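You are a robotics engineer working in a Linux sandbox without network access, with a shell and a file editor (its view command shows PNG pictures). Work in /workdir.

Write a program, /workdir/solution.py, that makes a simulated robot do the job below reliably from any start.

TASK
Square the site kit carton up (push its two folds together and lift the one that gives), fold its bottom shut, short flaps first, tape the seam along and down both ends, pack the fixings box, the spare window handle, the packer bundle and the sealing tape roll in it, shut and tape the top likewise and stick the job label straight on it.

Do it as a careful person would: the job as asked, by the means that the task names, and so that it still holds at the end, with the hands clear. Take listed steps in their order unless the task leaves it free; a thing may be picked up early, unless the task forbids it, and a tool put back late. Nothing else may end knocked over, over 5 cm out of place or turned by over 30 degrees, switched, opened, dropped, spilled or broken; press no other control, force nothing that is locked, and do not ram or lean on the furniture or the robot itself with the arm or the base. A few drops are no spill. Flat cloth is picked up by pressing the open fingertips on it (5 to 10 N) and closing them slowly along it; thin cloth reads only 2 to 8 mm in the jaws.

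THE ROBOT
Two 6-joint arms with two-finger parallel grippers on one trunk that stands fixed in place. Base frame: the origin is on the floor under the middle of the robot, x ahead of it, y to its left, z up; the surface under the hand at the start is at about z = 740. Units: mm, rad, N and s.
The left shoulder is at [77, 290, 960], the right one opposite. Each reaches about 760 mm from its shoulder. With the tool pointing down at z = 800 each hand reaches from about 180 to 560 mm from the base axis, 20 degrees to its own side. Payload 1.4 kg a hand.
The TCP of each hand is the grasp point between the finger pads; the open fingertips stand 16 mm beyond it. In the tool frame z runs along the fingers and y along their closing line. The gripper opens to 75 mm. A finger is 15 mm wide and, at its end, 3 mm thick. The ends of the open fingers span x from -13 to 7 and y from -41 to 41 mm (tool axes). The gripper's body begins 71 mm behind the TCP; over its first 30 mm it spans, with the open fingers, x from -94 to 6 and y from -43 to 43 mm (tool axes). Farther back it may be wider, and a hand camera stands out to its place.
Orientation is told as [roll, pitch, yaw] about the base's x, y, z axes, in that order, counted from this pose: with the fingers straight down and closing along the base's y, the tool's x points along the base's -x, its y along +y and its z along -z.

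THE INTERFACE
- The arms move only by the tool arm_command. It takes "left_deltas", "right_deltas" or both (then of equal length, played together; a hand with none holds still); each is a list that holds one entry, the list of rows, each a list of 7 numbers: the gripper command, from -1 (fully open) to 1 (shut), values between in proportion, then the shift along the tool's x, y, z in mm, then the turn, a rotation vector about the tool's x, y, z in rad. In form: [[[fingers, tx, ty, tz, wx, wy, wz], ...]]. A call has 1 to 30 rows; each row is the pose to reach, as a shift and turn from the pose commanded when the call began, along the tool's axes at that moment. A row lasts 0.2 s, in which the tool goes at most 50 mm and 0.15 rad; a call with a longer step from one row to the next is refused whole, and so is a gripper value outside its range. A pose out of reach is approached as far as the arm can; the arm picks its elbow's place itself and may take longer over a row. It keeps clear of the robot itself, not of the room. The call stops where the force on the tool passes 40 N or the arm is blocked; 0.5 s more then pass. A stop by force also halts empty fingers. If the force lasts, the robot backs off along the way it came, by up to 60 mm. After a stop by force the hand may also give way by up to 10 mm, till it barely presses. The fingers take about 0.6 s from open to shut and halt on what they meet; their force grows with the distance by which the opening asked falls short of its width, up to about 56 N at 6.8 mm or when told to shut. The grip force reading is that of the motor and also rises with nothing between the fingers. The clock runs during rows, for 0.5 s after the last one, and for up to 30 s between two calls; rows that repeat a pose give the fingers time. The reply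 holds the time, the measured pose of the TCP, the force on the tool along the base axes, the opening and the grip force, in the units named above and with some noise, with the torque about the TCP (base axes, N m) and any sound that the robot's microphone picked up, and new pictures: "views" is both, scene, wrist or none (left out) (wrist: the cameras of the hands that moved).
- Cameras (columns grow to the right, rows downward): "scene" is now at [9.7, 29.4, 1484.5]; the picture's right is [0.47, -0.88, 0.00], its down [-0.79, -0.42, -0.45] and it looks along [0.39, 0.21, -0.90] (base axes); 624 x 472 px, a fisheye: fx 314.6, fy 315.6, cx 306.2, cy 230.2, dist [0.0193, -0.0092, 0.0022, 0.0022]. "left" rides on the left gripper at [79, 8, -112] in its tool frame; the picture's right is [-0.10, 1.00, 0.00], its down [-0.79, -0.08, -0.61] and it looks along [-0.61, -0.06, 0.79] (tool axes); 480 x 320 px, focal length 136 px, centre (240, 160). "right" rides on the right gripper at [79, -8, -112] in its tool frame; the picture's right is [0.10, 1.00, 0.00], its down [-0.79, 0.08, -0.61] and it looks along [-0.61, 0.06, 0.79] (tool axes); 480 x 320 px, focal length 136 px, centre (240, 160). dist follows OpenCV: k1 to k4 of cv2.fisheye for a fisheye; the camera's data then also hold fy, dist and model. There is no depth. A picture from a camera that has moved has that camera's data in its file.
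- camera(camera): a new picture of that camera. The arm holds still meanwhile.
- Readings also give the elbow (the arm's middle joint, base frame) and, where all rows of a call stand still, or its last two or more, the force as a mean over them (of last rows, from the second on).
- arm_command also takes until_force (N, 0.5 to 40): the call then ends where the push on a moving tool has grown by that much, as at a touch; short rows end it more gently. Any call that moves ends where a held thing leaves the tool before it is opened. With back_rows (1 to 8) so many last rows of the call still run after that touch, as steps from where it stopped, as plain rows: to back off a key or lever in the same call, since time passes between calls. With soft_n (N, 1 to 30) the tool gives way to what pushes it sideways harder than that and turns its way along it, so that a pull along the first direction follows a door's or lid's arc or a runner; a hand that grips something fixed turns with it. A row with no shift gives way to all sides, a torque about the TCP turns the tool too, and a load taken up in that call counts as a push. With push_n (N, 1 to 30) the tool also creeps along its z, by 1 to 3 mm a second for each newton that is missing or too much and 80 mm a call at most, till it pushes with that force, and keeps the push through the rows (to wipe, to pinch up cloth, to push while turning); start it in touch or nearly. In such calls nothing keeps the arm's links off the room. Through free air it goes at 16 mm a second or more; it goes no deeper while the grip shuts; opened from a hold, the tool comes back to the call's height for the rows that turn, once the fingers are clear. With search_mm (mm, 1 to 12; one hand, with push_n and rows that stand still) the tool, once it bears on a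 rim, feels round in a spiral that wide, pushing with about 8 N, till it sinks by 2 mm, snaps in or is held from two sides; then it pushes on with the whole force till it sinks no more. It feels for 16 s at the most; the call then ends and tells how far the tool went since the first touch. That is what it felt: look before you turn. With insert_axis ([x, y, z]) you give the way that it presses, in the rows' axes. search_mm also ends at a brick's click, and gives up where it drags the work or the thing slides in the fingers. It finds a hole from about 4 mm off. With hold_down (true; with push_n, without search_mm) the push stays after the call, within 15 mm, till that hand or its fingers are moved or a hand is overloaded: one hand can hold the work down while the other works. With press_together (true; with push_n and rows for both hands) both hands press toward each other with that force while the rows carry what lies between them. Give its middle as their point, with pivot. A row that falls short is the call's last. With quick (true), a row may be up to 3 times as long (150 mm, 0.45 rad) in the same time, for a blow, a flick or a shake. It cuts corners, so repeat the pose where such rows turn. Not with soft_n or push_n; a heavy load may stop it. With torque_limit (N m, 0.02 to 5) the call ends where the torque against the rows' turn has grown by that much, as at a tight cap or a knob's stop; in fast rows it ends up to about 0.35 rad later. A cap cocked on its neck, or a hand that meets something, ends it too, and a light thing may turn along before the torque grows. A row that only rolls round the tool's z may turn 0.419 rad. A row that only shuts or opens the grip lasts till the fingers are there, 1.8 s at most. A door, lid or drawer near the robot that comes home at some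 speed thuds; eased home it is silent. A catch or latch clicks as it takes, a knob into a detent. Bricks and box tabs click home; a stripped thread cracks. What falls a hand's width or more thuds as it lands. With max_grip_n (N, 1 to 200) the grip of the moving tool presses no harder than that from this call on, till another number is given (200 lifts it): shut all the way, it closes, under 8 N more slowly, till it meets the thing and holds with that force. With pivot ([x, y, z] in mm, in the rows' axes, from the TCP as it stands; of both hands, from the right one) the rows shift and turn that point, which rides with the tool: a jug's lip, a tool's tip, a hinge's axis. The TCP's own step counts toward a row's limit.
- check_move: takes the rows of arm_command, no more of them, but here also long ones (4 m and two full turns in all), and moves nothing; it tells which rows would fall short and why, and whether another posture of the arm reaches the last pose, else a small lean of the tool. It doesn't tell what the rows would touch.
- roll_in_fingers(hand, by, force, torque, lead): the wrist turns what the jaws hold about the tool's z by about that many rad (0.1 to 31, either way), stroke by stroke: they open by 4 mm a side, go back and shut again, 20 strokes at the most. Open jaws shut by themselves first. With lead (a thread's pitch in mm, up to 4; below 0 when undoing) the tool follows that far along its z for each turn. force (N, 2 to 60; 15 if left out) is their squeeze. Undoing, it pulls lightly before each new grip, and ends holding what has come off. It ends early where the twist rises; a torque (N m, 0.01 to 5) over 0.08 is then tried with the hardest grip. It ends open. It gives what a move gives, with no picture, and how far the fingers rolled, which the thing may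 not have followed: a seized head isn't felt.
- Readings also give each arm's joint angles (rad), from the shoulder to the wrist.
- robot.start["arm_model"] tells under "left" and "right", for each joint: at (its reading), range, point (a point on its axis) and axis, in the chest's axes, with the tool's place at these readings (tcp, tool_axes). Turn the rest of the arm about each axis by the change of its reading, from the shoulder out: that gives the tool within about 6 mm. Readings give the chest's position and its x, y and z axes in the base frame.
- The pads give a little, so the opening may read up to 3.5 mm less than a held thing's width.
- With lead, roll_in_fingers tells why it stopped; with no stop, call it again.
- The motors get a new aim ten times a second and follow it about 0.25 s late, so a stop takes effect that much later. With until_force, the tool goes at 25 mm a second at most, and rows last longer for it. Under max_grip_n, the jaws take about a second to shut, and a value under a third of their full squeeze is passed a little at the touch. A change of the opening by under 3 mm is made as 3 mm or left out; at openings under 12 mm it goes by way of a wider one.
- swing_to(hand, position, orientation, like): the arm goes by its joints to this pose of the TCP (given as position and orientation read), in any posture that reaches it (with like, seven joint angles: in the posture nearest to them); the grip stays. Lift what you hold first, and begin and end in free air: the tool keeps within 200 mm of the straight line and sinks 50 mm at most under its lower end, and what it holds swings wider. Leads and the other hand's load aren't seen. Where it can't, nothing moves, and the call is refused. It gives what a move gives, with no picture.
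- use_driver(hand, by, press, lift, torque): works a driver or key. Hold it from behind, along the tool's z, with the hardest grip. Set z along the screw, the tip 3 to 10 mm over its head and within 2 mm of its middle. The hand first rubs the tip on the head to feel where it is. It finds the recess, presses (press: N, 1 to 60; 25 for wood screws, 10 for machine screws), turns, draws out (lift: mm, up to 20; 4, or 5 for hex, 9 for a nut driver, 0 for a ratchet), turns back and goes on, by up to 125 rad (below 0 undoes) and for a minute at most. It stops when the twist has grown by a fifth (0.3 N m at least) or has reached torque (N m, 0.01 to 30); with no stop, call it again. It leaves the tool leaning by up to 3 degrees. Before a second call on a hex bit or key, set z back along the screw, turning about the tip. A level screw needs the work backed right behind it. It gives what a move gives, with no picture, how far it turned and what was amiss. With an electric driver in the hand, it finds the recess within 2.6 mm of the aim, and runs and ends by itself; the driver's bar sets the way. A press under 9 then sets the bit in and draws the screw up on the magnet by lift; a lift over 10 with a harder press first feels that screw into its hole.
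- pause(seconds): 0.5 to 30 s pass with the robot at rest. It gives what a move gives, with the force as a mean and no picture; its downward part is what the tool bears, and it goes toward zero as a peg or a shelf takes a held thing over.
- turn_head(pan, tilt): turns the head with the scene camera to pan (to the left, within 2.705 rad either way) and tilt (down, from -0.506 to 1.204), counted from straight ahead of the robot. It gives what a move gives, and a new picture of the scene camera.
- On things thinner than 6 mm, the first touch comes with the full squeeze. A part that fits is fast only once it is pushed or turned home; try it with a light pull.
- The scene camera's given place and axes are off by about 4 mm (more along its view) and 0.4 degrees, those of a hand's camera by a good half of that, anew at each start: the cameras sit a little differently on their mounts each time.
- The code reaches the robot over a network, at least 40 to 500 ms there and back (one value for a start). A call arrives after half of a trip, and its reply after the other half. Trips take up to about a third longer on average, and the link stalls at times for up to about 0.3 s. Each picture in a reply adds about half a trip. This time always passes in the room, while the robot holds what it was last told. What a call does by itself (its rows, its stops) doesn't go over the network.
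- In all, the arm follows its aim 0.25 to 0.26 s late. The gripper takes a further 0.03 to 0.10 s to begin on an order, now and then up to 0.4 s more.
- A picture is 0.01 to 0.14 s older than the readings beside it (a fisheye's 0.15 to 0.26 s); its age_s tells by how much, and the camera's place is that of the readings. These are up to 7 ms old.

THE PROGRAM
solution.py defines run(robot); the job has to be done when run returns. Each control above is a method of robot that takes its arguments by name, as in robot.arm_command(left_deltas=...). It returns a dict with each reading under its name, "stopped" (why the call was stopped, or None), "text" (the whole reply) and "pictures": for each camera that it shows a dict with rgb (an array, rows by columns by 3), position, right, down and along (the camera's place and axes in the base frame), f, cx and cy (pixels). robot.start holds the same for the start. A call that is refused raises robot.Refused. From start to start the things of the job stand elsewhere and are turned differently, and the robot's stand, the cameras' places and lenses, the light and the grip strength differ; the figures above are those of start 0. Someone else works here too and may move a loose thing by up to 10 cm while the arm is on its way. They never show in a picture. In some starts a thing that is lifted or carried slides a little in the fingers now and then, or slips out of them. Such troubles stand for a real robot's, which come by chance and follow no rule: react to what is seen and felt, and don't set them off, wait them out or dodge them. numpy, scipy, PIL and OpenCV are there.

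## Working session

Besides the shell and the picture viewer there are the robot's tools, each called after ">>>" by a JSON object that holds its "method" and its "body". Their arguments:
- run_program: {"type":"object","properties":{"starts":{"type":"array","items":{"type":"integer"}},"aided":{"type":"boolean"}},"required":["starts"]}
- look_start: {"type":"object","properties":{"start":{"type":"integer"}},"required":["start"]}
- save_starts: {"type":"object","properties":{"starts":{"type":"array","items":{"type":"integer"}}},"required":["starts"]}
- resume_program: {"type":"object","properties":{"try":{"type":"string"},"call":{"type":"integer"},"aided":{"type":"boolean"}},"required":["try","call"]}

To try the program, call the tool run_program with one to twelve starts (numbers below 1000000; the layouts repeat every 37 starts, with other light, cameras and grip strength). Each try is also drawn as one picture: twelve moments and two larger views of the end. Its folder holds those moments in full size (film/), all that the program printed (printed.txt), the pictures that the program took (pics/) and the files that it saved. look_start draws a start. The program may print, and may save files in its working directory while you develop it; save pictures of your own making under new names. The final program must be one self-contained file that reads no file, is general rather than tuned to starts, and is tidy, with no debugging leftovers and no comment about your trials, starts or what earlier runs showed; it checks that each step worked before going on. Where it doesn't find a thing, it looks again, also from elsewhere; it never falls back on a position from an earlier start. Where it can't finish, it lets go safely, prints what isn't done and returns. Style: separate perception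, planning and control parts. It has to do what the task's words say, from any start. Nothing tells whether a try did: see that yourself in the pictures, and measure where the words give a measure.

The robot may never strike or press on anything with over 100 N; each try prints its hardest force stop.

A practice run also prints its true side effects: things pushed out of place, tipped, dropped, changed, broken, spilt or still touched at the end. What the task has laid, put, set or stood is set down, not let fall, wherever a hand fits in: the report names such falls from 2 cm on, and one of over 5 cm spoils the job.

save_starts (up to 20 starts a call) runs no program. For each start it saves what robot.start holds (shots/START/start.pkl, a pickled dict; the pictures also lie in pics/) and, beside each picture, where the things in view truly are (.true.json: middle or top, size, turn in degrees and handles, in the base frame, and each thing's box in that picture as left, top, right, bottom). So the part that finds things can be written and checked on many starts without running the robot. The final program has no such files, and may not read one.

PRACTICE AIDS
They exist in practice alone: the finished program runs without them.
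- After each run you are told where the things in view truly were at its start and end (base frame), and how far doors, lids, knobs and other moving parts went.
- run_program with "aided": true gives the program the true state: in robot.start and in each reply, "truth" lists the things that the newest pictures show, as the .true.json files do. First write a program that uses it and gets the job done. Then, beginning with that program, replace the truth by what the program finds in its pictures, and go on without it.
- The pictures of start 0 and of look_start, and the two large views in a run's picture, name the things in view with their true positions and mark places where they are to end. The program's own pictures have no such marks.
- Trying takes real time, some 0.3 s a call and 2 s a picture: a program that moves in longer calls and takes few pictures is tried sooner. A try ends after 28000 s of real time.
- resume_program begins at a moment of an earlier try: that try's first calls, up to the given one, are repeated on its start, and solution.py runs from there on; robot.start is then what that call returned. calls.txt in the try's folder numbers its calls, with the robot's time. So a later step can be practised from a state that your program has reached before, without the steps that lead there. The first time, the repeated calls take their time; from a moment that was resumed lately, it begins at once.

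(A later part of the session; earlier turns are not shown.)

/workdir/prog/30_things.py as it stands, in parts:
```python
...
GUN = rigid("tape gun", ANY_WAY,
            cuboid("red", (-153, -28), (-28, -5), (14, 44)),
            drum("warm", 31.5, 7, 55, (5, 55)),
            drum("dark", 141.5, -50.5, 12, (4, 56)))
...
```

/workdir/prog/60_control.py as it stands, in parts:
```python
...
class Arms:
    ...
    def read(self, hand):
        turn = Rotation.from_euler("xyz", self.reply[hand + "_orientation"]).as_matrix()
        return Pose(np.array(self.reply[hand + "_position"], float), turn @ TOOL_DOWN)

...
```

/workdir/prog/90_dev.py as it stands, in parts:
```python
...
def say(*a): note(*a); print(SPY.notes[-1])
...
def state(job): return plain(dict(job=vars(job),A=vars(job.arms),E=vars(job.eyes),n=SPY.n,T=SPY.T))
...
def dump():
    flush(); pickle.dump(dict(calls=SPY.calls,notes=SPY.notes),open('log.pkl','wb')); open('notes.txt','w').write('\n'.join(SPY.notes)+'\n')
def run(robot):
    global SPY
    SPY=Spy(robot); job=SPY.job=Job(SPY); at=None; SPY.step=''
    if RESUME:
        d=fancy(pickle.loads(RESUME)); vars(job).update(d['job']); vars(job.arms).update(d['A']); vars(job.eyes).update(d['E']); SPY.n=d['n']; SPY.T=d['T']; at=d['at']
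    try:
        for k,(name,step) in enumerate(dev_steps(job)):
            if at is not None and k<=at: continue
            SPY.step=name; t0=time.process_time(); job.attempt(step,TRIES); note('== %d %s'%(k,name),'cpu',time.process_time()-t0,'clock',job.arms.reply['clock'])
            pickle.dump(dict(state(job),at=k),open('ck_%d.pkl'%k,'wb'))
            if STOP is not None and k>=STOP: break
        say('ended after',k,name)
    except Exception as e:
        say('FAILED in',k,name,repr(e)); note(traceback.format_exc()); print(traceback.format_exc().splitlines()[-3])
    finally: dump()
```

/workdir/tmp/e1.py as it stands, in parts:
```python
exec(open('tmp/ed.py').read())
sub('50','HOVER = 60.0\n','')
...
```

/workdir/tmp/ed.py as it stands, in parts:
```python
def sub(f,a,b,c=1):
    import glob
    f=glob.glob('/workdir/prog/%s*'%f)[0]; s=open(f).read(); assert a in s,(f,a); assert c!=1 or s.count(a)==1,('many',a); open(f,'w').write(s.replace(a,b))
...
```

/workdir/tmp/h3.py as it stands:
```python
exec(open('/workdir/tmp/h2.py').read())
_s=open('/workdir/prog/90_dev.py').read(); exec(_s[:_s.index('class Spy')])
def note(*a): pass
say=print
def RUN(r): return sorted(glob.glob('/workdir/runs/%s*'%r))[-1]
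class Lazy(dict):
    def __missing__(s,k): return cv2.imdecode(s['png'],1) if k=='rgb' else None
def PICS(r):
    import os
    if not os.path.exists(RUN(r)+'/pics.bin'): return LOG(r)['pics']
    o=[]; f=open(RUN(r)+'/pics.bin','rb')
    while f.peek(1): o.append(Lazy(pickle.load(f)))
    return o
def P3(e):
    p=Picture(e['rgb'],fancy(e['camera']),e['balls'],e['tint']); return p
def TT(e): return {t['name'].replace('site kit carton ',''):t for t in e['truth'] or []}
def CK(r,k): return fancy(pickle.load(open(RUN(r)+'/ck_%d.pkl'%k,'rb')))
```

```bash
cd /workdir && cat prog/70_job.py
```

```text
# --------------------------------------------------------------------------------------
# The job
# --------------------------------------------------------------------------------------

Held = namedtuple("Held", "thing grasp")  # the thing as it lay before it was picked up


class Workshop:
    """Keeps track of the things, and handles them: it looks, plans, moves and checks."""

    def __init__(self, robot):
        self.arms = Arms(robot)
        self.eyes = Eyes(robot, self.arms)
        self.skills = Skills(self.arms)
        self.bench = None
        self.things = {}  # what lies or stands on the bench, by name
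        self.held = {}  # by hand
        self.maybe = []  # what else the carton may have become
        self.lost = []  # things that have slipped or been moved, and are yet to be found
        self.homes = {}  # where each thing was first picked up
        self.packed = []

    @property
    def plan(self):
        return Planner(self.bench, self.things)

    def others(self, *names):
        return [thing for name, thing in self.things.items() if name not in names]

    def boxes(self, *names):
        return boxes_of(self.others(*names)) + bench_top()

    def seek(self, expected, picture, anywhere=False):
        """Finds a thing: as it should be, near there, folded otherwise, anywhere on the bench, and
        with the head turned. Each way that it has to go on, it asks less of the fit."""
        def tries():
            if not anywhere:
                yield 0.78, find(picture, expected, others, self.bench, 0)
                yield 0.64, find(picture, expected, others, self.bench, 130, kind in GRIPS)
                yield 0.6, find(picture, refolded(expected[0]), others, self.bench, 130)
            for pan, enough in ((None, 0.6), (0.3, 0.5), (-0.6, 0.5)):
                yield enough, find(self.eyes.head(pan) if pan else picture, middle, others, self.bench, 660, True)

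        kind, best = expected[0].kind, Choice(0.0, None)
        others = self.others(kind.name)
        middle = [thing.moved(thing.spot._replace(x=self.bench.spot.x - 80, y=self.bench.spot.y))
                  for thing in expected]
        for enough, found in tries():
            best = max(best, found, key=lambda choice: choice.merit)
            if best.merit >= enough - 0.1 * (kind in GRIPS):
                break
        return best.option_or(f"the {kind.name} is not seen")

    def survey(self):
        for hand in SIDE:
            self.arms.swing(hand, resting(hand))
        self.bench = self.eyes.bench()
        picture = self.eyes.head()
        back = Thing(LEAFLET, self.bench.spot._replace(x=self.bench.spot.x + BENCH_DEPTH / 3))
        self.things[LEAFLET.name] = search(picture, back, [], self.bench, 250, LEAFLET.yaws)[0]
        for kind in (LYING, GUN, FEEDER, *CONTENTS):
            unplaced = Thing(kind, self.bench.spot, (2.0,) if kind is LYING else ())
            self.things[kind.name] = self.seek([unplaced], picture, anywhere=True)
        if slots_favour(picture, self.things["carton"]) < 0:
            self.things["carton"] = turned_round(self.things["carton"])

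    def calibrate(self):
        for hand in SIDE:
            sightings = []
            for pose in viewpoints(hand):
                self.arms.travel(hand, pose, self.boxes())
                sightings.append(self.eyes.sighting(hand))
            self.arms.rest(self.boxes())
            calibration, fit = fit_hand(hand, sightings, [self.bench, *self.others()])
            note('cal',hand,fit.support,fit.points,fit.values[:6]*1000,fit.values[6:9])
            expect(fit.support > 0.4, f"the {hand} hand's pictures do not agree with the head's")
            self.arms.calibration[hand] = calibration

    def look(self, name="carton"):
        """Finds one thing for sure and the others as far as they show, with the arms out of sight."""
        self.arms.rest(self.boxes())
        picture = self.eyes.head()
        self.things["carton"] = self.seek([self.things["carton"], *self.maybe], picture)
        self.maybe = []
        while self.lost:
            self.find_again(self.lost[-1], picture)
            self.lost.pop()
        for thing in self.others("carton", LEAFLET.name):
            others = self.others(thing.kind.name)
            found, fit = refine([picture], thing, others)
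            if thing.kind.name == name:
                found = self.seek([thing], picture)
            elif fit.points < 30 or fit.support < 0.6:
                found = fit.points >= 30 and find(picture, [thing], others, self.bench, 130, True).option
            self.things[thing.kind.name] = found or thing
        note('look',[(n[:4],np.array(t.spot).round().tolist()) for n,t in self.things.items()])
        return self.things[name]

    def find_again(self, thing, picture):
        """A thing that was lost over the open carton and doesn't lie beside it is in it."""
        carton = self.things["carton"]
        if carton.kind is UPRIGHT and thing.kind in CONTENTS and gap_on_bench(*(
                each.boxes()[0] for each in (carton, thing))) < 0:
            beside = find(picture, [thing], self.others(thing.kind.name), self.bench, 220, True)
            if beside.merit < 0.65:
                self.packed.append(thing.kind)
                return
        self.things[thing.kind.name] = self.seek([thing], picture)

    def confirm(self, thing, hand=None):
        """The thing as it is seen now that the hands are near; it must not have been moved."""
        for camera in (hand, None) if hand else (None,):
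            picture = self.eyes.wrist(camera) if camera else self.eyes.head()
            found, fit = refine([picture], thing, self.others(thing.kind.name))
            note('confirm',thing.kind.name,camera,np.array(found.spot)-thing.spot,np.array(found.angles),fit.support,fit.points)
            if fits(fit) and apart(found.spot, thing.spot) < 18:
                return found
        if fit.points < 20:
            return thing
        if thing.kind.name != "carton":
            self.lost.append(thing)
        raise Trouble(f"the {thing.kind.name} has been moved")

    def approach(self, aims, opening=0.0):
        self.arms.fingers(**dict.fromkeys(aims, opening))
        for hand, aim in aims.items():
            self.arms.travel(hand, aim.pose, self.boxes())

    def pick(self, hand, thing, grasp):
        self.approach({hand: Aim(raised(compose(thing.frame, grasp), HOVER))},
                      min(GRIPS[thing.kind].width + 22, WIDE_OPEN))
        thing = self.confirm(thing, hand)
        self.skills.grip(hand, thing, grasp)
        self.held[hand] = Held(self.things.pop(thing.kind.name).moved(thing.spot), grasp)
        self.homes.setdefault(thing.kind, thing.spot)
        self.skills.lift(hand, HOVER)
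        expect(self.holds(hand), f"the {thing.kind.name} has slipped")

    def holds(self, hand):
        return self.arms.asked[hand] == 0 and self.arms.opening(hand) > GRIPS[self.held[hand].thing.kind].width - 7

    def put(self, hand, target):
        thing, grasp = self.held[hand]
        pose = compose(target, grasp)
        self.arms.travel(hand, raised(pose, 45), self.boxes())
        self.skills.set_down(hand, pose, 45)
        self.things[thing.kind.name] = thing.moved(spot_of(target))
        del self.held[hand]

    def move_thing(self, way):
        """Carries out a transfer or a drag."""
        if isinstance(way, Transfer):
            self.pick(way.hand, way.thing, way.grasp)
            self.put(way.hand, way.target)
        else:
            self.approach({press.hand: pressing_on(press, way.thing.spot, 40) for press in way.presses})
            self.confirm(way.thing)
            self.skills.drag(way)
            self.things[way.thing.kind.name] = way.thing.moved(way.spot)

    def shift(self, choice):
        hold, landed = choice.option_or("no hold is found for the carton")
        note('shift',choice.merit,np.array(landed.spot),hold[-2:])
        carton = self.things["carton"]
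        if isinstance(hold, FlapHold):
            self.approach({"left": by_the_flap(hold, 0, 55)}, 44.0)
        else:
            self.approach({hand: beside(hand, hold) for hand in SIDE})
        self.confirm(carton)
        self.things["carton"], self.maybe = landed, [carton]
        if isinstance(hold, FlapHold):
            self.skills.move_by_the_flap(hold)
        else:
            self.skills.shift(hold)

    def bring(self, spot_for):
        """Carries the standing carton until it is where a planner's method wants it."""
        for _ in range(5):
            carton = self.look()
            spot = spot_for(self.plan, carton)
            if spot == carton.spot:
                return carton
            self.shift(self.plan.carry(carton, spot))
        raise Trouble("the carton does not get to its place")

    def withdraw(self):
        """Stops pushing, puts back what the hands hold, and takes them clear."""
        self.arms.relax()
        for hand in list(self.held):
            if not self.holds(hand):
                thing, grasp = self.held.pop(hand)
                self.arms.load[hand] = NOTHING
                self.lost.append(thing.moved(spot_of(compose(self.arms.pose(hand), seen_from(grasp, BASE)))))
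        for hand in SIDE:
            if hand in self.held:
                self.put(hand, self.held[hand].thing.frame)
            elif 3 < self.arms.opening(hand) and self.arms.asked[hand] == 0:
                self.arms.fingers(**{hand: min(self.arms.opening(hand) + 15, WIDE_OPEN)})
        self.arms.rest(self.boxes())


class Job(Workshop):
    """The steps of the job. Each starts from what it sees, so that it can be tried again."""

    def __init__(self, robot):
        super().__init__(robot)
        self.pinch = None  # how the label is held

    def prepare(self):
        self.survey()
        self.calibrate()

    def make_room(self):
        for _ in range(10):
            self.look()
            way = self.plan.clearing()
            if way is None:
                return
            self.move_thing(way)

    def square(self):
        for _ in range(6):
            lying = self.look()
            if lying.angles[0] > 86:
                return
            spot = self.plan.squaring_spot(lying) if lying.angles[0] < 12 else lying.spot
            if spot != lying.spot:
                self.move_thing(self.plan.drag(lying, spot).option_or("the flat carton can't be dragged"))
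                continue
            self.approach({hand: before_fold(hand, lying) for hand in SIDE})
            lying = self.confirm(lying)
            self.things["carton"] = lying._replace(angles=(90.0,))
            self.skills.open_up(lying)
        raise Trouble("the carton does not stay square")

    def turn(self, to, ways):
        """Tips the carton over, by the planner's method for the way it stands, until it is of a kind."""
        for _ in range(3 * len(ways) + 1):
            carton = self.look()
            if carton.kind is to:
                return
            self.shift(ways[carton.kind](self.plan, carton))
        raise Trouble("the carton does not turn over")

    def turn_bottom_up(self):
        self.turn(UPSIDE_DOWN, {LYING: Planner.stand_up})

    def turn_upright(self):
        self.turn(UPRIGHT, {UPSIDE_DOWN: Planner.tip_on_end, ON_END: Planner.tip_upright})

    def fold_short_flaps(self):
        carton = self.bring(Planner.folding_spot)
        self.approach({hand: on_short_flap(hand, carton, min(carton.angles[:2]), gap=22) for hand in SIDE})
        carton = self.confirm(carton)
        self.things["carton"] = carton._replace(angles=(85.0, 85.0, *carton.angles[2:]))
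        self.maybe = [carton]
        angles = np.linspace(min(carton.angles[:2]), OVERBEND[carton.kind], 13)
        expect(self.skills.bend_flaps(on_short_flap, carton, angles, 30), "the short flaps do not go down")

    def crease(self, carton, side):
        def start():
            return carton.angles[2 if side > 0 else 3]

        crease = self.plan.crease(carton, side).option_or("a long flap is out of reach")
        self.approach({crease.hand: creasing(crease, carton, start(), 55)}, 44.0)
        carton = self.confirm(carton)
        rests = (CREASE_REST, carton.angles[3]) if side > 0 else (carton.angles[2], CREASE_REST)
        self.things["carton"] = carton._replace(angles=(*carton.angles[:2], *rests))
        self.skills.crease(crease, carton, start())

    def fold_long_flaps(self):
        if min(self.look().angles[:2]) < 70:
            self.fold_short_flaps()
        carton = self.bring(Planner.taping_spot)
        for side in uncreased(carton):
            self.crease(carton, side)
            carton = self.look()
        start = min(carton.angles[2:])
        self.approach({hand: on_long_flap(hand, carton, start, gap=25) for hand in SIDE})
        carton = self.confirm(carton)
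        if not self.skills.bend_flaps(on_long_flap, carton, np.linspace(start, 90, 7), 10):
            self.things["carton"] = carton._replace(angles=(60.0, 60.0, *carton.angles[2:]))
            raise Trouble("the long flaps do not go down")
        self.things["carton"] = carton._replace(angles=(88.0, 88.0, LONG_FLAP_REST, LONG_FLAP_REST))

    def lay_gun_to_hand(self):
        for _ in range(3):
            gun = self.look(GUN.name)
            if self.plan.to_hand(gun) > 0.5:
                return gun
            self.move_thing(self.plan.gun_to_hand().option_or("the tape gun is out of reach"))
        raise Trouble("the tape gun can't be laid to hand")

    def taped(self):
        carton = self.look()
        seam, end = tape_share(self.eyes.head(), carton)
        note('taped',seam,end,np.array(carton.angles))
        return min(carton.angles) > 75 and seam > 0.8 and end > 0.5

    def tape(self):
        if not self.taped():
            self.run_the_gun_over()
            self.withdraw()
            expect(self.taped(), "the tape does not lie along the seam and down the end")

    def run_the_gun_over(self):
        self.lay_gun_to_hand()
        carton = self.bring(Planner.taping_spot)
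        self.pick("right", self.things[GUN.name], TAPING_GRASP)
        self.approach({"left": astride_seam(carton, 70)}, WIDE_OPEN)
        carton = self.confirm(carton)
        expect(self.skills.hold_shut(carton, astride_seam) < 20, "the flaps do not stay down")
        taping = Taping(self.arms, carton)
        self.arms.travel("right", taping.aim(80, -140, 20, 85).pose, self.boxes())
        taping.find_carton()
        taping.up_the_far_end()
        self.skills.follow({"left": [astride_seam(carton, 0), astride_seam(carton, 35)]})
        self.arms.fingers(left=0.0)
        self.skills.follow({"left": [beside_seam(carton, 45)]}, 12)
        self.skills.hold_shut(carton, beside_seam)
        taping.along_the_seam()
        taping.down_the_near_end()
        self.things["carton"], self.maybe = carton._replace(angles=SHUT), [carton]
        expect(taping.cut(), "the tape is not cut")
        self.skills.follow({"left": [beside_seam(carton), beside_seam(carton, 50)]})
        self.arms.rest(self.boxes(), ["left"])

    def pack(self, kind):
        for _ in range(4):
            carton = self.look() if self.packed else self.bring(Planner.packing_spot)
            if kind in self.packed:
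                return
            self.look(kind.name)
            way = self.plan.packing(kind)
            if way.target.p[2] == TABLE:
                self.move_thing(way)
                continue
            self.pick(way.hand, way.thing, way.grasp)
            height = OVER_FLAPS - way.target.p[2]
            self.arms.travel(way.hand, above(compose(way.target, way.grasp), height), self.boxes())
            frame, berth = self.confirm(carton).frame, seen_from(carton.frame, way.target)
            self.skills.set_down(way.hand, compose(compose(frame, berth), way.grasp), height,
                                 BERTHS[kind].aside * frame.R[:, 1])
            del self.held[way.hand]
            self.packed.append(kind)
            return
        raise Trouble(f"the {kind.name} can't be brought into reach")

    def put_gun_back(self):
        for _ in range(3):
            gun = self.look(GUN.name)
            if near(gun.spot, self.homes[GUN], 32, 18):
                return
            self.move_thing(self.plan.gun_home(self.homes[GUN]).option_or("the tape gun's place is out of reach"))
        raise Trouble("the tape gun is not back in its place")

    def take_label(self):
        carton = self.bring(Planner.labelling_spot)
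        pinch = self.plan.labelling(carton).option_or("the label is out of reach")
        feeder = self.look(FEEDER.name)
        self.approach({pinch.hand: pinching(pinch, label_frame(feeder), *LABEL_PEEL[0], back=50)}, 32.0)
        frame = label_frame(self.confirm(feeder, pinch.hand))
        self.skills.peel_label(pinch, frame)
        self.approach({pinch.hand: pinching(pinch, compose(rim(carton), pinch.place), *LABEL_LAY[0])})
        left_behind = find_label(self.eyes.head(), frame)[1]
        note('feeder',left_behind.support,left_behind.points)
        expect(left_behind.points < 20 or left_behind.support < 0.6, "the label has stayed on its feeder")
        self.pinch = pinch

    def lay_label(self):
        """The other hand presses the label's far part on before the fingers let its end go."""
        pinch, carton = self.pinch, self.things["carton"]
        if self.arms.asked[pinch.hand] > 0:
            return
        if self.arms.at_rest(pinch.hand):
            carton = self.look()
            self.approach({pinch.hand: pinching(pinch, compose(rim(carton), pinch.place), *LABEL_LAY[0])})
        target, other = compose(rim(self.confirm(carton)), pinch.place), OTHER[pinch.hand]
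        for way in LABEL_LAY:
            self.arms.settle(pinch.hand, pinching(pinch, target, *way), 2, step=4)
        self.approach({other: on_label(other, carton, target, 35, 50)})
        self.skills.press_label(other, carton, target, 35)
        self.skills.let_label_go(pinch, target)
        self.skills.follow({other: [on_label(other, carton, target, 35, 50)]})

    def label_on(self, carton):
        target = compose(rim(carton), self.pinch.place)
        label, fit = find_label(self.eyes.head(), target)
        note('label',np.array(label.spot)-spot_of(target),fit.support,fit.points)
        expect(fits(fit), "the label is not seen on the carton")
        return pose_of(label.spot, target.p[2])

    def press_label_on(self):
        carton, hand = self.look(), OTHER[self.pinch.hand]
        label = self.label_on(carton)
        self.approach({hand: on_label(hand, carton, label, 48, 50)})
        for x in range(48, -49, -16):
            self.skills.press_label(hand, carton, label, x)
            self.skills.follow({hand: [on_label(hand, carton, label, x, 22)]})
        carton = self.look()
        skew = wrap(spot_of(self.label_on(carton)).yaw - carton.spot.yaw, 180)
        if abs(skew) > 6:
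            print(f"The label has stuck {abs(skew):.0f} degrees askew.")

    def steps(self):
        shutting = (("fold the {} short flaps", self.fold_short_flaps),
                    ("fold the {} long flaps", self.fold_long_flaps), ("tape the {}", self.tape))
        return [("find the things", self.prepare),
                ("make room", self.make_room),
                ("square the carton up", self.square),
                ("turn its bottom up", self.turn_bottom_up),
                *((what.format("bottom"), step) for what, step in shutting),
                ("turn it upright", self.turn_upright),
                *(("pack the " + kind.name, functools.partial(self.pack, kind)) for kind in CONTENTS),
                *((what.format("top"), step) for what, step in shutting),
                ("put the tape gun back", self.put_gun_back),
                ("take the label", self.take_label),
                ("lay it on the carton", self.lay_label),
                ("press it on", self.press_label_on)]

    def attempt(self, step, tries=5):
        """Runs a step, and after a trouble takes the hands clear and runs it again."""
        for n in range(tries):
            try:
                if n:
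                    self.withdraw()
                return step()
            except (Trouble, self.arms.robot.Refused) as trouble:
                say('TROUBLE',trouble)
                complaint = str(trouble)
        raise Trouble(complaint)

    def leave(self):
        """Leaves an unfinished job as tidy as it can be left."""
        for step in (self.withdraw, self.put_gun_back) if GUN in self.homes else (self.withdraw,):
            with contextlib.suppress(Trouble):
                self.attempt(step, 2)


def run(robot):
    job = Job(robot)
    steps = job.steps()
    for n, (_, step) in enumerate(steps):
        try:
            job.attempt(step)
        except Trouble as trouble:
            job.leave()
            print(f"Stopped because {trouble}. Not done:", "; ".join(name for name, _ in steps[n:]))
            return
    print("The carton is packed, taped and labelled.")
```

```bash
cd /workdir && cat tmp/ed.py && python3 - <<'E'
exec(open('tmp/ed.py').read())
sub('70','self.homes.setdefault(thing.kind, thing.spot)','self.homes.setdefault(thing.kind.name, thing.spot)')
sub('70','self.homes[GUN]','self.homes[GUN.name]',0)
sub('70','if GUN in self.homes','if GUN.name in self.homes')
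sub('70','# where each thing was first picked up','# where each thing was first picked up, by name')
sub('90',"            pickle.dump(dict(state(job),at=k),open('ck_%d.pkl'%k,'wb'))","            try: pickle.dump(dict(state(job),at=k),open('ck_%d.pkl'%k,'wb'))\n            except Exception as e: say('no checkpoint',repr(e))")
E
grep -n "homes" prog/*.py; cat prog/65_skills.py
```

```text
def sub(f,a,b,c=1):
    import glob
    f=glob.glob('/workdir/prog/%s*'%f)[0]; s=open(f).read(); assert a in s,(f,a); assert c!=1 or s.count(a)==1,('many',a); open(f,'w').write(s.replace(a,b))
def cut(f,a,b,new=''):
    import glob
    f=glob.glob('/workdir/prog/%s*'%f)[0]; s=open(f).read(); i=s.index(a); j=s.index(b,i+1) if b else len(s); open(f,'w').write(s[:i]+new+s[j:])
prog/70_job.py:20:        self.homes = {}  # where each thing was first picked up, by name
prog/70_job.py:135:        self.homes.setdefault(thing.kind.name, thing.spot)
prog/70_job.py:352:            if near(gun.spot, self.homes[GUN.name], 32, 18):
prog/70_job.py:354:            self.move_thing(self.plan.gun_home(self.homes[GUN.name]).option_or("the tape gun's place is out of reach"))
prog/70_job.py:435:        for step in (self.withdraw, self.put_gun_back) if GUN.name in self.homes else (self.withdraw,):
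def expect(holds, complaint):
    if not holds:
        raise Trouble(complaint)


class Skills:
    """The motions that touch things. Each begins with the hands at its first aims, in free air."""

    def __init__(self, arms):
        self.arms = arms

    def miss(self, paths):
        """How far the worse hand is from the end of its path."""
        return max(np.linalg.norm(self.arms.reached(hand, path[-1]) - path[-1].point)
                   for hand, path in paths.items())

    def follow(self, paths, step=6.0, stay=0):
        self.arms.move(step, 0.06, stay, **paths)
        note('follow',{h:(self.arms.reached(h,p[-1])-p[-1].point).round().tolist() for h,p in paths.items()})
        return self.miss(paths)

    def grip(self, hand, thing, grasp):
        arms, grip, pose = self.arms, GRIPS[thing.kind], compose(thing.frame, grasp)
        arms.settle(hand, Aim(raised(pose, 38)), 2, step=10)
        arms.settle(hand, Aim(pose), 3)
        arms.fingers(grip.force, **{hand: 0.0})
        note('grip',thing.kind.name,arms.opening(hand),arms.pose(hand).p-pose.p)
        expect(-6 < arms.opening(hand) - grip.width < 12, f"the {thing.kind.name} is not in the jaws")
        middle = seen_from(grasp, Pose(np.array([15.0 * (thing.kind is GUN), 0, 15]), np.eye(3))).p
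        arms.load[hand] = Load(grip.weight, middle, carried(thing, grasp))

    def lift(self, hand, height):
        pose = self.arms.pose(hand)
        self.arms.move(6.0, stay=1, **{hand: [Aim(raised(pose, 15))]})
        self.arms.move(12.0, stay=1, **{hand: [Aim(raised(pose, height))]})

    def lower(self, hand, pose, height):
        """Lowers a held thing to a pose and hands its weight over. Gives how far it stays above."""
        arms, load = self.arms, self.arms.load[hand]
        arms.settle(hand, Aim(above(pose, height)), 3)
        arms.trim[hand][2] = 0.0
        arms.settle(hand, Aim(raised(pose, 12)), 2, step=10, against=UP)
        arms.load[hand] = load._replace(weight=0.0)
        for down in (1, 3, 6):
            left = arms.settle(hand, Aim(pose, -down * UP), 1, step=4)[2] - pose.p[2]
            if left < 3:
                break
        arms.load[hand] = load
        return left

    def set_down(self, hand, pose, height, aside=(0, 0, 0)):
        """From a height above the pose, and a step aside each time that something is in the way."""
        arms = self.arms
        for n, leeway in enumerate((14, 14, 44)):
            place = Pose(pose.p + n * np.array(aside), pose.R)
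            if self.lower(hand, place, height) < leeway:
                break
            note('caught',arms.pose(hand).p-pose.p)
        else:
            arms.move(10.0, **{hand: [Aim(above(place, height))]})
            raise Trouble(f"what the {hand} hand holds does not go down")
        note('set',arms.opening(hand),arms.pose(hand).p-pose.p)
        arms.fingers(**{hand: arms.opening(hand) + (8 if height > HOVER else 18)})
        arms.load[hand] = NOTHING
        arms.move(10.0, **{hand: [Aim(above(place, height))]})

    def drag(self, drag):
        def paths(spots, up=0.0, down=0.0):
            return {press.hand: [pressing_on(press, spot, up, down) for spot in spots] for press in drag.presses}

        start, down = drag.thing.spot, 7.0 if drag.thing.kind is LYING else 4.0
        self.follow(paths([start], 6))
        self.follow(paths([start], 0, down), stay=1)
        self.follow(paths([between(start, drag.spot, share) for share in np.linspace(0, 1, 9)], 0, down), 8)
        for _ in range(2):
            for hand, (aim,) in paths([drag.spot]).items():
                self.arms.trim[hand] += np.clip(aim.point - self.arms.reached(hand, aim), -15, 15) * (1, 1, 0)
            self.follow(paths([drag.spot], 0, down), stay=1)
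        self.arms.trim = {hand: np.zeros(3) for hand in SIDE}
        self.follow(paths([drag.spot], 0, down))
        self.follow(paths([drag.spot], 40), 10)

    def push_folds_together(self, frame):
        """Gives the places, in the flat carton's frame, where the fingertips meet its folds."""
        def tips():
            return {hand: seen_from(frame, Pose(self.arms.tip(hand), frame.R)).p for hand in SIDE}

        def at(places, out, push, down):
            return {hand: [at_fold(hand, frame, places[hand] - SIDE[hand] * out * X, push, down)] for hand in SIDE}

        self.follow(at({hand: fold + 2 * UP for hand, fold in FLAT_FOLDS.items()}, 18, 0, 3), 8)
        self.follow(at({hand: FLAT_FOLDS[hand] + tip * UP for hand, tip in tips().items()}, -10, 3, 3), 4)
        met = tips()
        note('folds',met)
        expect(abs(met["right"][0] - met["left"][0] - LENGTH - WIDTH - 8) < 22, "the fingertips miss the folds")
        self.follow({hand: [opening_up(hand, frame, met[hand], 0)] for hand in SIDE}, 5)
        return tips()

    def open_up(self, lying):
        """Lifts the fold that gives, and takes it past square because the card springs back."""
        frame, angle = lying.frame, lying.angles[0]
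        starts = self.push_folds_together(frame) if angle < 12 else FLAT_FOLDS
        for first, last in itertools.pairwise([0 if angle < 12 else angle, *(a for a in (60, 100, 143) if a > angle)]):
            self.follow(both(lambda hand, angle: opening_up(hand, frame, starts[hand], angle),
                             np.linspace(first, last, 12)))
        self.arms.wait(8)
        back = [opening_up("right", frame, starts["right"], angle) for angle in (130, 110, 100)]
        self.follow({"right": back[:2] + [Aim(raised(back[2].pose, 55))]}, 10)

    def pinch_flap(self, hand, before, at):
        for aim in (before, at):
            self.arms.settle(hand, Aim(aim.pose), 3)
        self.arms.fingers(25.0, **{hand: 0.0})
        note('pinch',self.arms.opening(hand))
        expect(1 < self.arms.opening(hand) < 15, "the flap is not in the jaws")

    def crease(self, crease, carton, start):
        def path(angles, down):
            return {crease.hand: [creasing(crease, carton, angle, 0, down) for angle in angles]}

        self.pinch_flap(crease.hand, creasing(crease, carton, start, 50), creasing(crease, carton, start))
        self.follow(path([start], 6), 4, 1)
        self.follow(path(np.linspace(start, CREASED, 9), 6), 4, 5)
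        self.follow(path(np.linspace(CREASED, CREASE_REST, 5), 4), 5)
        self.follow(path([CREASE_REST], 0), 5)
        self.arms.fingers(**{crease.hand: 40.0})
        self.follow({crease.hand: [creasing(crease, carton, CREASE_REST, 60)]}, 8)

    def move_by_the_flap(self, hold):
        self.pinch_flap("left", by_the_flap(hold, 0, 50), by_the_flap(hold, 0))
        self.follow({"left": [by_the_flap(hold, share, 0, CARTON_WEIGHT * min(1, 5 * share, 10 - 10 * share))
                              for share in np.linspace(0, 1, 21)]}, 8, 2)
        self.arms.fingers(left=40.0)
        self.follow({"left": [by_the_flap(hold, 1, 60)]}, 8)

    def shift(self, hold):
        """Takes the carton between the fingertips and sets it down where the hold ends."""
        def spread():
            return np.linalg.norm(self.arms.tip("left") - self.arms.tip("right")) - 2 * hold.half

        self.follow(both(lambda hand, force: swinging(hand, hold, 0, force), (0, SQUEEZE)), 5, 1)
        for first, last in ((0, 0.3), (0.3, 0.7), (0.7, 1)):
            note('spread',spread())
            expect(abs(spread()) < 25, "the carton is not between the fingertips")
            self.follow(both(lambda hand, share: swinging(hand, hold, share, SQUEEZE),
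                             np.linspace(first, last, 7)), 8, 2 * (last > 0.5))
        self.follow({hand: [swinging(hand, hold, 1), beside(hand, hold, True)] for hand in SIDE})

    def bend_flaps(self, on_flap, carton, angles, seconds):
        """Takes a pair of flaps through some angles, each hand pushing as hard as its flap needs,
        and keeps them so while the creases set. Tells whether they went all the way."""
        def lag(hand, angle):
            aim, off = on_flap(hand, carton, angle), on_flap(hand, carton, angle, gap=1.0)
            return (aim.point - self.arms.reached(hand, aim)) @ (aim.point - off.point)

        pushes, back = dict.fromkeys(SIDE, 2.5), []
        for angle in angles:
            for _ in range(6):
                self.follow({hand: [on_flap(hand, carton, angle, pushes[hand])] for hand in SIDE}, 4, 1)
                note('bend',angle,np.array(list(pushes.values())),np.array([lag(h,angle) for h in SIDE]))
                for hand in SIDE:
                    pushes[hand] = np.clip(pushes[hand] + np.clip(lag(hand, angle) / 7, -1.5, 1.5), 1.5, 10)
                if max(lag(hand, angle) for hand in SIDE) < 5:
                    break
            back.insert(0, angle - 10)
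            astray = self.miss(both(lambda hand, angle: on_flap(hand, carton, angle), [angle])) > 24
            if astray:
                break
        else:
            self.arms.wait(seconds)
        self.follow(both(lambda hand, angle: on_flap(hand, carton, angle, gap=18),
                         [angle for angle in back if angle > 0.25 * back[0]] or [0]), 8)
        return not astray

    def hold_shut(self, carton, hold):
        self.follow({"left": [hold(carton, 20, 4), hold(carton, 0, 18)]}, stay=1)
        return self.arms.reached("left", hold(carton))[2] - hold(carton).point[2]

    def peel_label(self, pinch, frame):
        for back in (35, 0):
            self.arms.settle(pinch.hand, pinching(pinch, frame, *LABEL_PEEL[0], back=back), 3)
        self.arms.fingers(**{pinch.hand: 0.0})
        self.follow({pinch.hand: [pinching(pinch, frame, *way) for way in LABEL_PEEL]}, 4)

    def press_label(self, hand, carton, label, x):
        """From above and in one spot, because wiping would drag the carton."""
        self.follow({hand: [on_label(hand, carton, label, x, 22)]}, 10, 1)
        self.follow({hand: [on_label(hand, carton, label, x, 0, 6)]}, stay=2)

    def let_label_go(self, pinch, target):
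        self.arms.fingers(**{pinch.hand: 8.0})
        self.follow({pinch.hand: [pinching(pinch, target, *LABEL_LAY[-1], back=55)]}, 3)


class Taping:
    """Runs the gun's roller over a carton. Where its faces are is felt with the gun itself."""

    END, TOP = TO_END + ROLLER_RADIUS, CARD + ROLLER_RADIUS  # where the roller's middle runs
    PRESS = 7.0

    def __init__(self, arms, carton):
        self.arms, self.carton = arms, carton
        self.error = np.zeros(3)

    def aim(self, x, y, z, slope, force=NO_FORCE):
        return with_roller(self.carton, self.error + (x, y, self.TOP + z), slope, force)

    def go(self, x, z, slope, force=NO_FORCE, y=0.0, tries=1):
        aim = self.aim(x, y, z, slope, force)
        here = self.arms.settle("right", aim, tries, 2.0 if tries > 1 else 0.0)
        note('tape',np.array([x,y,z,slope]),force,'miss',rim(self.carton).R.T@(here-aim.point),'F',rim(self.carton).R.T@self.arms.felt('right',here),self.arms.reply.get('heard') or '')

    def feel(self, x, z, slope, way, y=0.0, gap=20.0):
        """Finds the face that the roller should meet at a place, coming along a way."""
        start, R = np.array([x, y, z]) - gap * way, rim(self.carton).R
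        self.go(start[0], start[2], slope, y=start[1], tries=3)
        met = self.arms.feel("right", self.aim(*start, slope), R @ way, gap + 25)
        error = (met - self.aim(x, y, z, slope).point) @ R @ way
        note('felt',way,error)
        self.error += error * way

    def lean(self, x, z, slope, way, forces):
        for force in forces:
            self.go(x, z, slope, force * way)

    def find_carton(self):
        side = -TO_SIDE - ROLLER[2]
        self.feel(80, -40, 85, Y, side, 25)
        self.error -= 2 * Y
        self.go(80, -40, 85, y=side - 20)
        self.go(80, 30, 85, y=side - 20)
        self.feel(85, 0, 85, -UP)
        self.go(85, 15, 85)
        self.go(self.END + 25, 15, 85)
        self.feel(self.END, -60, 88, -X, gap=25)

    def up_the_far_end(self):
        for press in (self.PRESS, self.PRESS + 2):
            self.arms.heard = ""
            self.lean(self.END, -60, 88, -X, (2, 4.5, press))
            for z in (-50, -40, -32, -25, -20):
                self.go(self.END, z, 88, -press * X)
            self.lean(self.END, -20, 88, -X, (3, 0))
            if "rip" in self.arms.heard:
                break
            self.go(self.END + 12, -60, 88, tries=2)
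        else:
            raise Trouble("the tape does not take hold")
        self.go(self.END + 4, 4, 86)
        self.go(self.END - 20, 4, 85, tries=4)
        self.lean(self.END - 20, 0, 85, -UP, (2, 4.5, self.PRESS))
        self.along_the_seam((32, 48))

    def along_the_seam(self, distances=(70, 95, 120, 145, 170, 195, 212, 223, 229)):
        for distance in distances:
            self.go(self.END - distance, 0, seam_slope(self.END - distance), -self.PRESS * UP)

    def down_the_near_end(self):
        x, slope = self.END - 229, seam_slope(-self.END)
        self.error[2] += self.arms.reached("right", self.aim(x, 0, 0, slope))[2] - self.aim(x, 0, 0, slope).point[2]
        self.lean(x, 0, slope, -UP, (3, 0))
        self.go(-self.END - 11, 2, slope)
        self.feel(-self.END, -20, slope, X)
        self.lean(-self.END, -21, slope, X, (1.5, 3, 5, self.PRESS))
        for z in (-30, -40, -50, -60):
            self.go(-self.END, z, slope, self.PRESS * X)

    def cut(self):
        """Tilts the blade into the tape."""
        self.arms.heard = ""
        for slope in range(48, 74, 5):
            self.go(-self.END, -60, slope, 5 * X)
            if "snap" in self.arms.heard:
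                break
        self.lean(-self.END, -60, slope, X, (2, 0))
        self.go(-self.END - 30, -50, 50)
        self.go(-self.END - 30, -50, 50, y=-70)
        return "snap" in self.arms.heard
```

```bash
cd /workdir && ls runs | tail -14; cat n.sh; for s in 193 207 211; do echo == $s; ./n.sh 076_start$s '^#[0-9]* (travel|swing)' 200 | tail -22; done
```

```text
075_start157
075_start171
076_start185
076_start186
076_start187
076_start192
076_start193
076_start196
076_start202
076_start207
076_start208
076_start211
076_start216
076_start218
#!/bin/sh
# n.sh RUN [grep -v pattern]: the notes
cat $(ls -d /workdir/runs/$1* | tail -1)/notes.txt | grep -v "${2:- look }" | sed 's/array//g; s/\.0\([],]\)/\1/g; s/[{}'"'"']//g; s/  */ /g' | grep '^#' | cut -c1-${3:-150}
== 193
#73 find carton 0 [ 399.9 -274.4 -66.9] [2.] 1.00 0.88 154 0
#73 look [(leaf, [800, -354, -6]), (cart, [400, -274, -67]), (tape, [506, -676, 34]), (labe, [552, -66, -12]), (pack, [597, 88, -109]), (seal, [365, 84, -0]), (fixi, [334, 289, -1]), (wind, [338, 212,
#76 confirm packer bundle left [ 3. -5.1 0.1] [] 0.79 57
#82 grip packer bundle 0.00 [ 7. -3.5 11.5]
#82 TROUBLE the packer bundle is not in the jaws
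#86 find carton 0 [ 399.7 -274.4 -66.8] [2.] 1.00 0.87 154 0
#86 look [(leaf, [800, -354, -6]), (cart, [400, -274, -67]), (tape, [506, -676, 34]), (labe, [553, -66, -12]), (pack, [617, 88, -111]), (seal, [365, 83, -0]), (fixi, [334, 289, -1]), (wind, [338, 212,
#89 confirm packer bundle left [ 5.7 -6. -0. ] [] 0.84 73
#95 grip packer bundle 24.00 [-20.8 6.5 -10.5]
#104 set 24.00 [-4.1 0.8 1.9]
#108 find carton 0 [ 399.8 -274.3 -66.8] [2.] 1.00 0.88 154 0
#108 find fixings box 130 [334.7 289.1 -1.1] [] 0.7971765 0.56 50 0
#108 look [(leaf, [800, -354, -6]), (cart, [400, -274, -67]), (tape, [506, -675, 34]), (labe, [552, -66, -12]), (seal, [365, 83, -0]), (fixi, [335, 289, -1]), (wind, [338, 212, -10]), (pack, [454, 297
#111 confirm sealing tape roll left [ 2.3 -0.7 -0. ] [] 1.00 50
#116 grip sealing tape roll 52.00 [-0. 0.2 -2.9]
#124 set 52.00 [-2.1 0.3 2.9]
#128 find carton 0 [ 400. -274.4 -66.9] [2.] 1.00 0.87 154 0
#128 find fixings box 130 [334.5 289.1 -1.1] [] 0.77213156 0.54 50 0
#128 look [(leaf, [800, -354, -6]), (cart, [400, -274, -67]), (tape, [506, -676, 34]), (labe, [553, -66, -13]), (fixi, [335, 289, -1]), (wind, [338, 212, -10]), (pack, [454, 296, 2]), (seal, [462, 225
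#128 == 1 make room cpu 3.98 clock 330.90
#128 FAILED in 1 make room PicklingError("Cant pickle <class <run_path>.Kind>: import of module <run_path> failed")
#128 Traceback (most recent call last):
== 207
#94 look [(leaf, [895, -383, 6]), (cart, [451, -277, -71]), (tape, [593, -706, 24]), (labe, [682, -64, 9]), (wind, [520, -2, 167]), (fixi, [390, 277, -2]), (pack, [513, 292, -0]), (seal, [363, 200, -9
#97 confirm window handle right [0.3 3.4 0. ] [] 0.81 62
#103 grip window handle 0.00 [ 3.9 0.6 13.4]
#103 TROUBLE the window handle is not in the jaws
#107 find carton 0 [ 451.6 -277.2 -71.5] [2.] 1.00 0.87 148 0
#107 find window handle 130 [474.3 17.2 169.3] [] 0.9404993 0.95 58 0
#107 find fixings box 130 [389.5 277.1 -1.6] [] 0.7798217 0.56 50 0
#107 look [(leaf, [895, -383, 6]), (cart, [452, -277, -72]), (tape, [593, -706, 24]), (labe, [682, -64, 9]), (wind, [474, 17, 169]), (fixi, [390, 277, -2]), (pack, [513, 292, -0]), (seal, [363, 200, -
#111 confirm window handle right [-0.4 3. -0.3] [] 0.85 73
#116 grip window handle 15.60 [ 1.1 0.6 -2.5]
#125 set 15.60 [-5.2 -4.2 -0.2]
#130 find carton 0 [ 451.4 -277.2 -71.5] [2.] 1.00 0.86 148 0
#130 look [(leaf, [895, -383, 6]), (cart, [451, -277, -71]), (tape, [593, -706, 24]), (labe, [682, -64, 9]), (fixi, [390, 277, -2]), (pack, [513, 292, -0]), (seal, [363, 200, -9]), (wind, [407, 92, -8
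#134 confirm window handle left [ 1.2 -2.8 -2.2] [] 0.85 101
#139 grip window handle 15.60 [ 0.4 -0.4 -1.1]
#147 set 15.60 [-0.1 0.8 2.6]
#151 find carton 0 [ 451.5 -277.3 -71.5] [2.] 1.00 0.88 148 0
#151 find fixings box 130 [389.6 277. -1.7] [] 0.7548558 0.50 50 0
#151 look [(leaf, [895, -383, 6]), (cart, [451, -277, -71]), (tape, [593, -706, 24]), (labe, [682, -64, 9]), (fixi, [390, 277, -2]), (pack, [513, 292, -0]), (seal, [363, 200, -9]), (wind, [491, 210, -
#151 == 1 make room cpu 7.06 clock 376.70
#151 FAILED in 1 make room PicklingError("Cant pickle <class <run_path>.Kind>: import of module <run_path> failed")
#151 Traceback (most recent call last):
== 211
#104 look [(leaf, [768, -300, 0]), (cart, [356, -253, -85]), (tape, [523, -670, 1]), (labe, [588, 52, 19]), (pack, [355, 25, 9]), (seal, [263, 150, -0]), (fixi, [294, 333, 3]), (wind, [549, -156, 13])
#107 confirm window handle right [-4.9 3.4 -0.5] [] 0.83 105
#112 grip window handle 15.50 [-0.3 0.4 -2. ]
#124 set 15.40 [-2.3 -4. 4.9]
#129 find carton 0 [ 356.2 -253. -85.6] [2.] 1.00 0.96 162 0
#129 find fixings box 130 [294. 332.8 3.4] [] 0.8227646 0.58 50 0
#129 look [(leaf, [768, -300, 0]), (cart, [356, -253, -86]), (tape, [523, -670, 1]), (labe, [588, 51, 19]), (pack, [354, 25, 9]), (seal, [263, 150, -0]), (fixi, [294, 333, 3]), (wind, [295, 223, -9])]
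#132 confirm packer bundle left [ 0.1 -2.5 0.2] [] 0.82 67
#137 grip packer bundle 28.20 [-0.7 0.1 -2.9]
#146 set 28.20 [-0.7 -0.3 -0.4]
#150 find carton 0 [ 356.3 -253. -85.7] [2.] 1.00 0.97 162 0
#150 find fixings box 130 [294.4 332.8 3.6] [] 0.8050907 0.58 50 0
#150 look [(leaf, [768, -300, 0]), (cart, [356, -253, -86]), (tape, [523, -670, 1]), (labe, [588, 51, 19]), (seal, [263, 150, 0]), (fixi, [294, 333, 4]), (wind, [295, 223, -10]), (pack, [417, 338, 4])
#153 confirm sealing tape roll left [-0.4 -0.4 -0. ] [] 1.00 57
#158 grip sealing tape roll 52.80 [-0.1 0.4 -0.6]
#166 set 52.80 [-0.1 -0.3 1. ]
#170 find carton 0 [ 356.4 -252.8 -85.7] [2.] 1.00 0.97 162 0
#170 find fixings box 130 [294.3 332.7 3.6] [] 0.7981786 0.58 50 0
#170 look [(leaf, [768, -300, 0]), (cart, [356, -253, -86]), (tape, [523, -670, 1]), (labe, [588, 52, 19]), (fixi, [294, 333, 4]), (wind, [295, 223, -9]), (pack, [417, 338, 4]), (seal, [387, 268, -3])
#170 == 1 make room cpu 4.48 clock 357.60
#170 FAILED in 1 make room PicklingError("Cant pickle <class <run_path>.Kind>: import of module <run_path> failed")
#170 Traceback (most recent call last):
```

```bash
cd /workdir && cat tmp/v.py tmp/f.py; python3 tmp/f.py 076_start193 74 96 left; python3 tmp/f.py 076_start207 95 104 right; python3 tmp/v.py 076_start193 76,86,89,108 2 1
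```

```text
exec(open('/workdir/tmp/h3.py').read())
# v.py RUN sel [cols scale crop]
r=sys.argv[1]; P=PICS(r); sel=eval('P[%s]'%sys.argv[2]) if ':' in sys.argv[2] else [e for e in P if str(e['n']) in sys.argv[2].split(',')]
cols=int(sys.argv[3]) if len(sys.argv)>3 else 4; S=float(sys.argv[4]) if len(sys.argv)>4 else 1.2
x0,y0,x1,y1=map(int,(sys.argv[5] if len(sys.argv)>5 else '170,90,450,330').split(','))
ims=[]
for e in sel:
    T=TT(e); c=T.get('site kit carton')
    print(e['n'],e['cam'][0],c and (c['centre'],c['yaw'],c.get('tilt')),' '.join('%s=%s'%(''.join(w[0] for w in k.split()),t['now']) for k,t in T.items() if 'now' in t))
    im=e['rgb'][y0:y1,x0:x1] if e['cam']=='scene' else cv2.resize(e['rgb'],(x1-x0,(x1-x0)*2//3),interpolation=cv2.INTER_AREA)
    ims.append(text(cv2.resize(np.ascontiguousarray(im),None,fx=S,fy=S,interpolation=cv2.INTER_CUBIC),str(e['n'])))
save(ims,cols)
exec(open('/workdir/tmp/h3.py').read())
for c in LOG(sys.argv[1])['calls']:
    if int(sys.argv[2])<=c['n']<=int(sys.argv[3]) and c['name']!='camera':
        r=c['reply']; print(c['n'],*[np.round(r[h+k],d).tolist() if d else [int(v) for v in np.round(r[h+k])] for h in (sys.argv[4:] or SIDE) for k,d in (('_position',0),('_force',0))],r.get('heard') or '')
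74 [129, 565, 1010] [1, 0, 0] 
75 [588, 86, 832] [-4, 2, -1] 
77 [591, 82, 809] [-5, 1, 0] 
78 [592, 80, 806] [-3, 1, 1] 
79 [603, 76, 785] [-1, 0, 5] 
80 [603, 76, 785] [1, 0, 8] 
81 [602, 76, 785] [3, 0, 10] 
82 [601, 76, 776] [0, 0, 5] 
83 [602, 77, 777] [-4, 0, 0] 
84 [129, 568, 1012] [1, 3, 1] 
85 [129, 568, 1012] [1, 2, 1] 
87 [128, 567, 1012] [1, 1, 0] 
88 [615, 102, 826] [-1, 0, 0] 
90 [618, 100, 808] [-1, 1, 1] 
91 [604, 104, 774] [1, -1, 0] 
92 [607, 100, 759] [-1, 1, 13] 
93 [607, 100, 759] [1, 0, 13] 
94 [607, 100, 759] [0, 2, 12] 
95 [600, 103, 756] [-2, 1, 13] 
96 [586, 107, 757] [3, 0, 8] 
95 [129, -571, 1010] [0, 0, 0] 
96 [474, 20, 828] [-2, -2, 0] 
98 [476, 23, 807] [-2, -3, 0] 
99 [480, 27, 803] [-4, -3, 0] 
100 [481, 30, 778] [2, 1, 6] 
101 [481, 29, 778] [2, 2, 8] 
102 [481, 29, 778] [2, 1, 10] 
103 [482, 27, 777] [0, -2, 8] 
104 [483, 27, 779] [3, 1, 0] 
76 l None ltf=0.0 ftf=0.0 bbf=0.0 lw=2.0 fbf=0.0 lbf=0.0 bw=178.0
86 s None bbf=0.0 fbf=0.0 lbf=0.0 bw=178.0
89 l None ltf=0.0 bbf=0.0 ftf=0.0 fbf=0.0 lbf=0.0 lw=2.0 bw=178.0
108 s None bbf=0.0 fbf=0.0 lbf=0.0 bw=178.0
```

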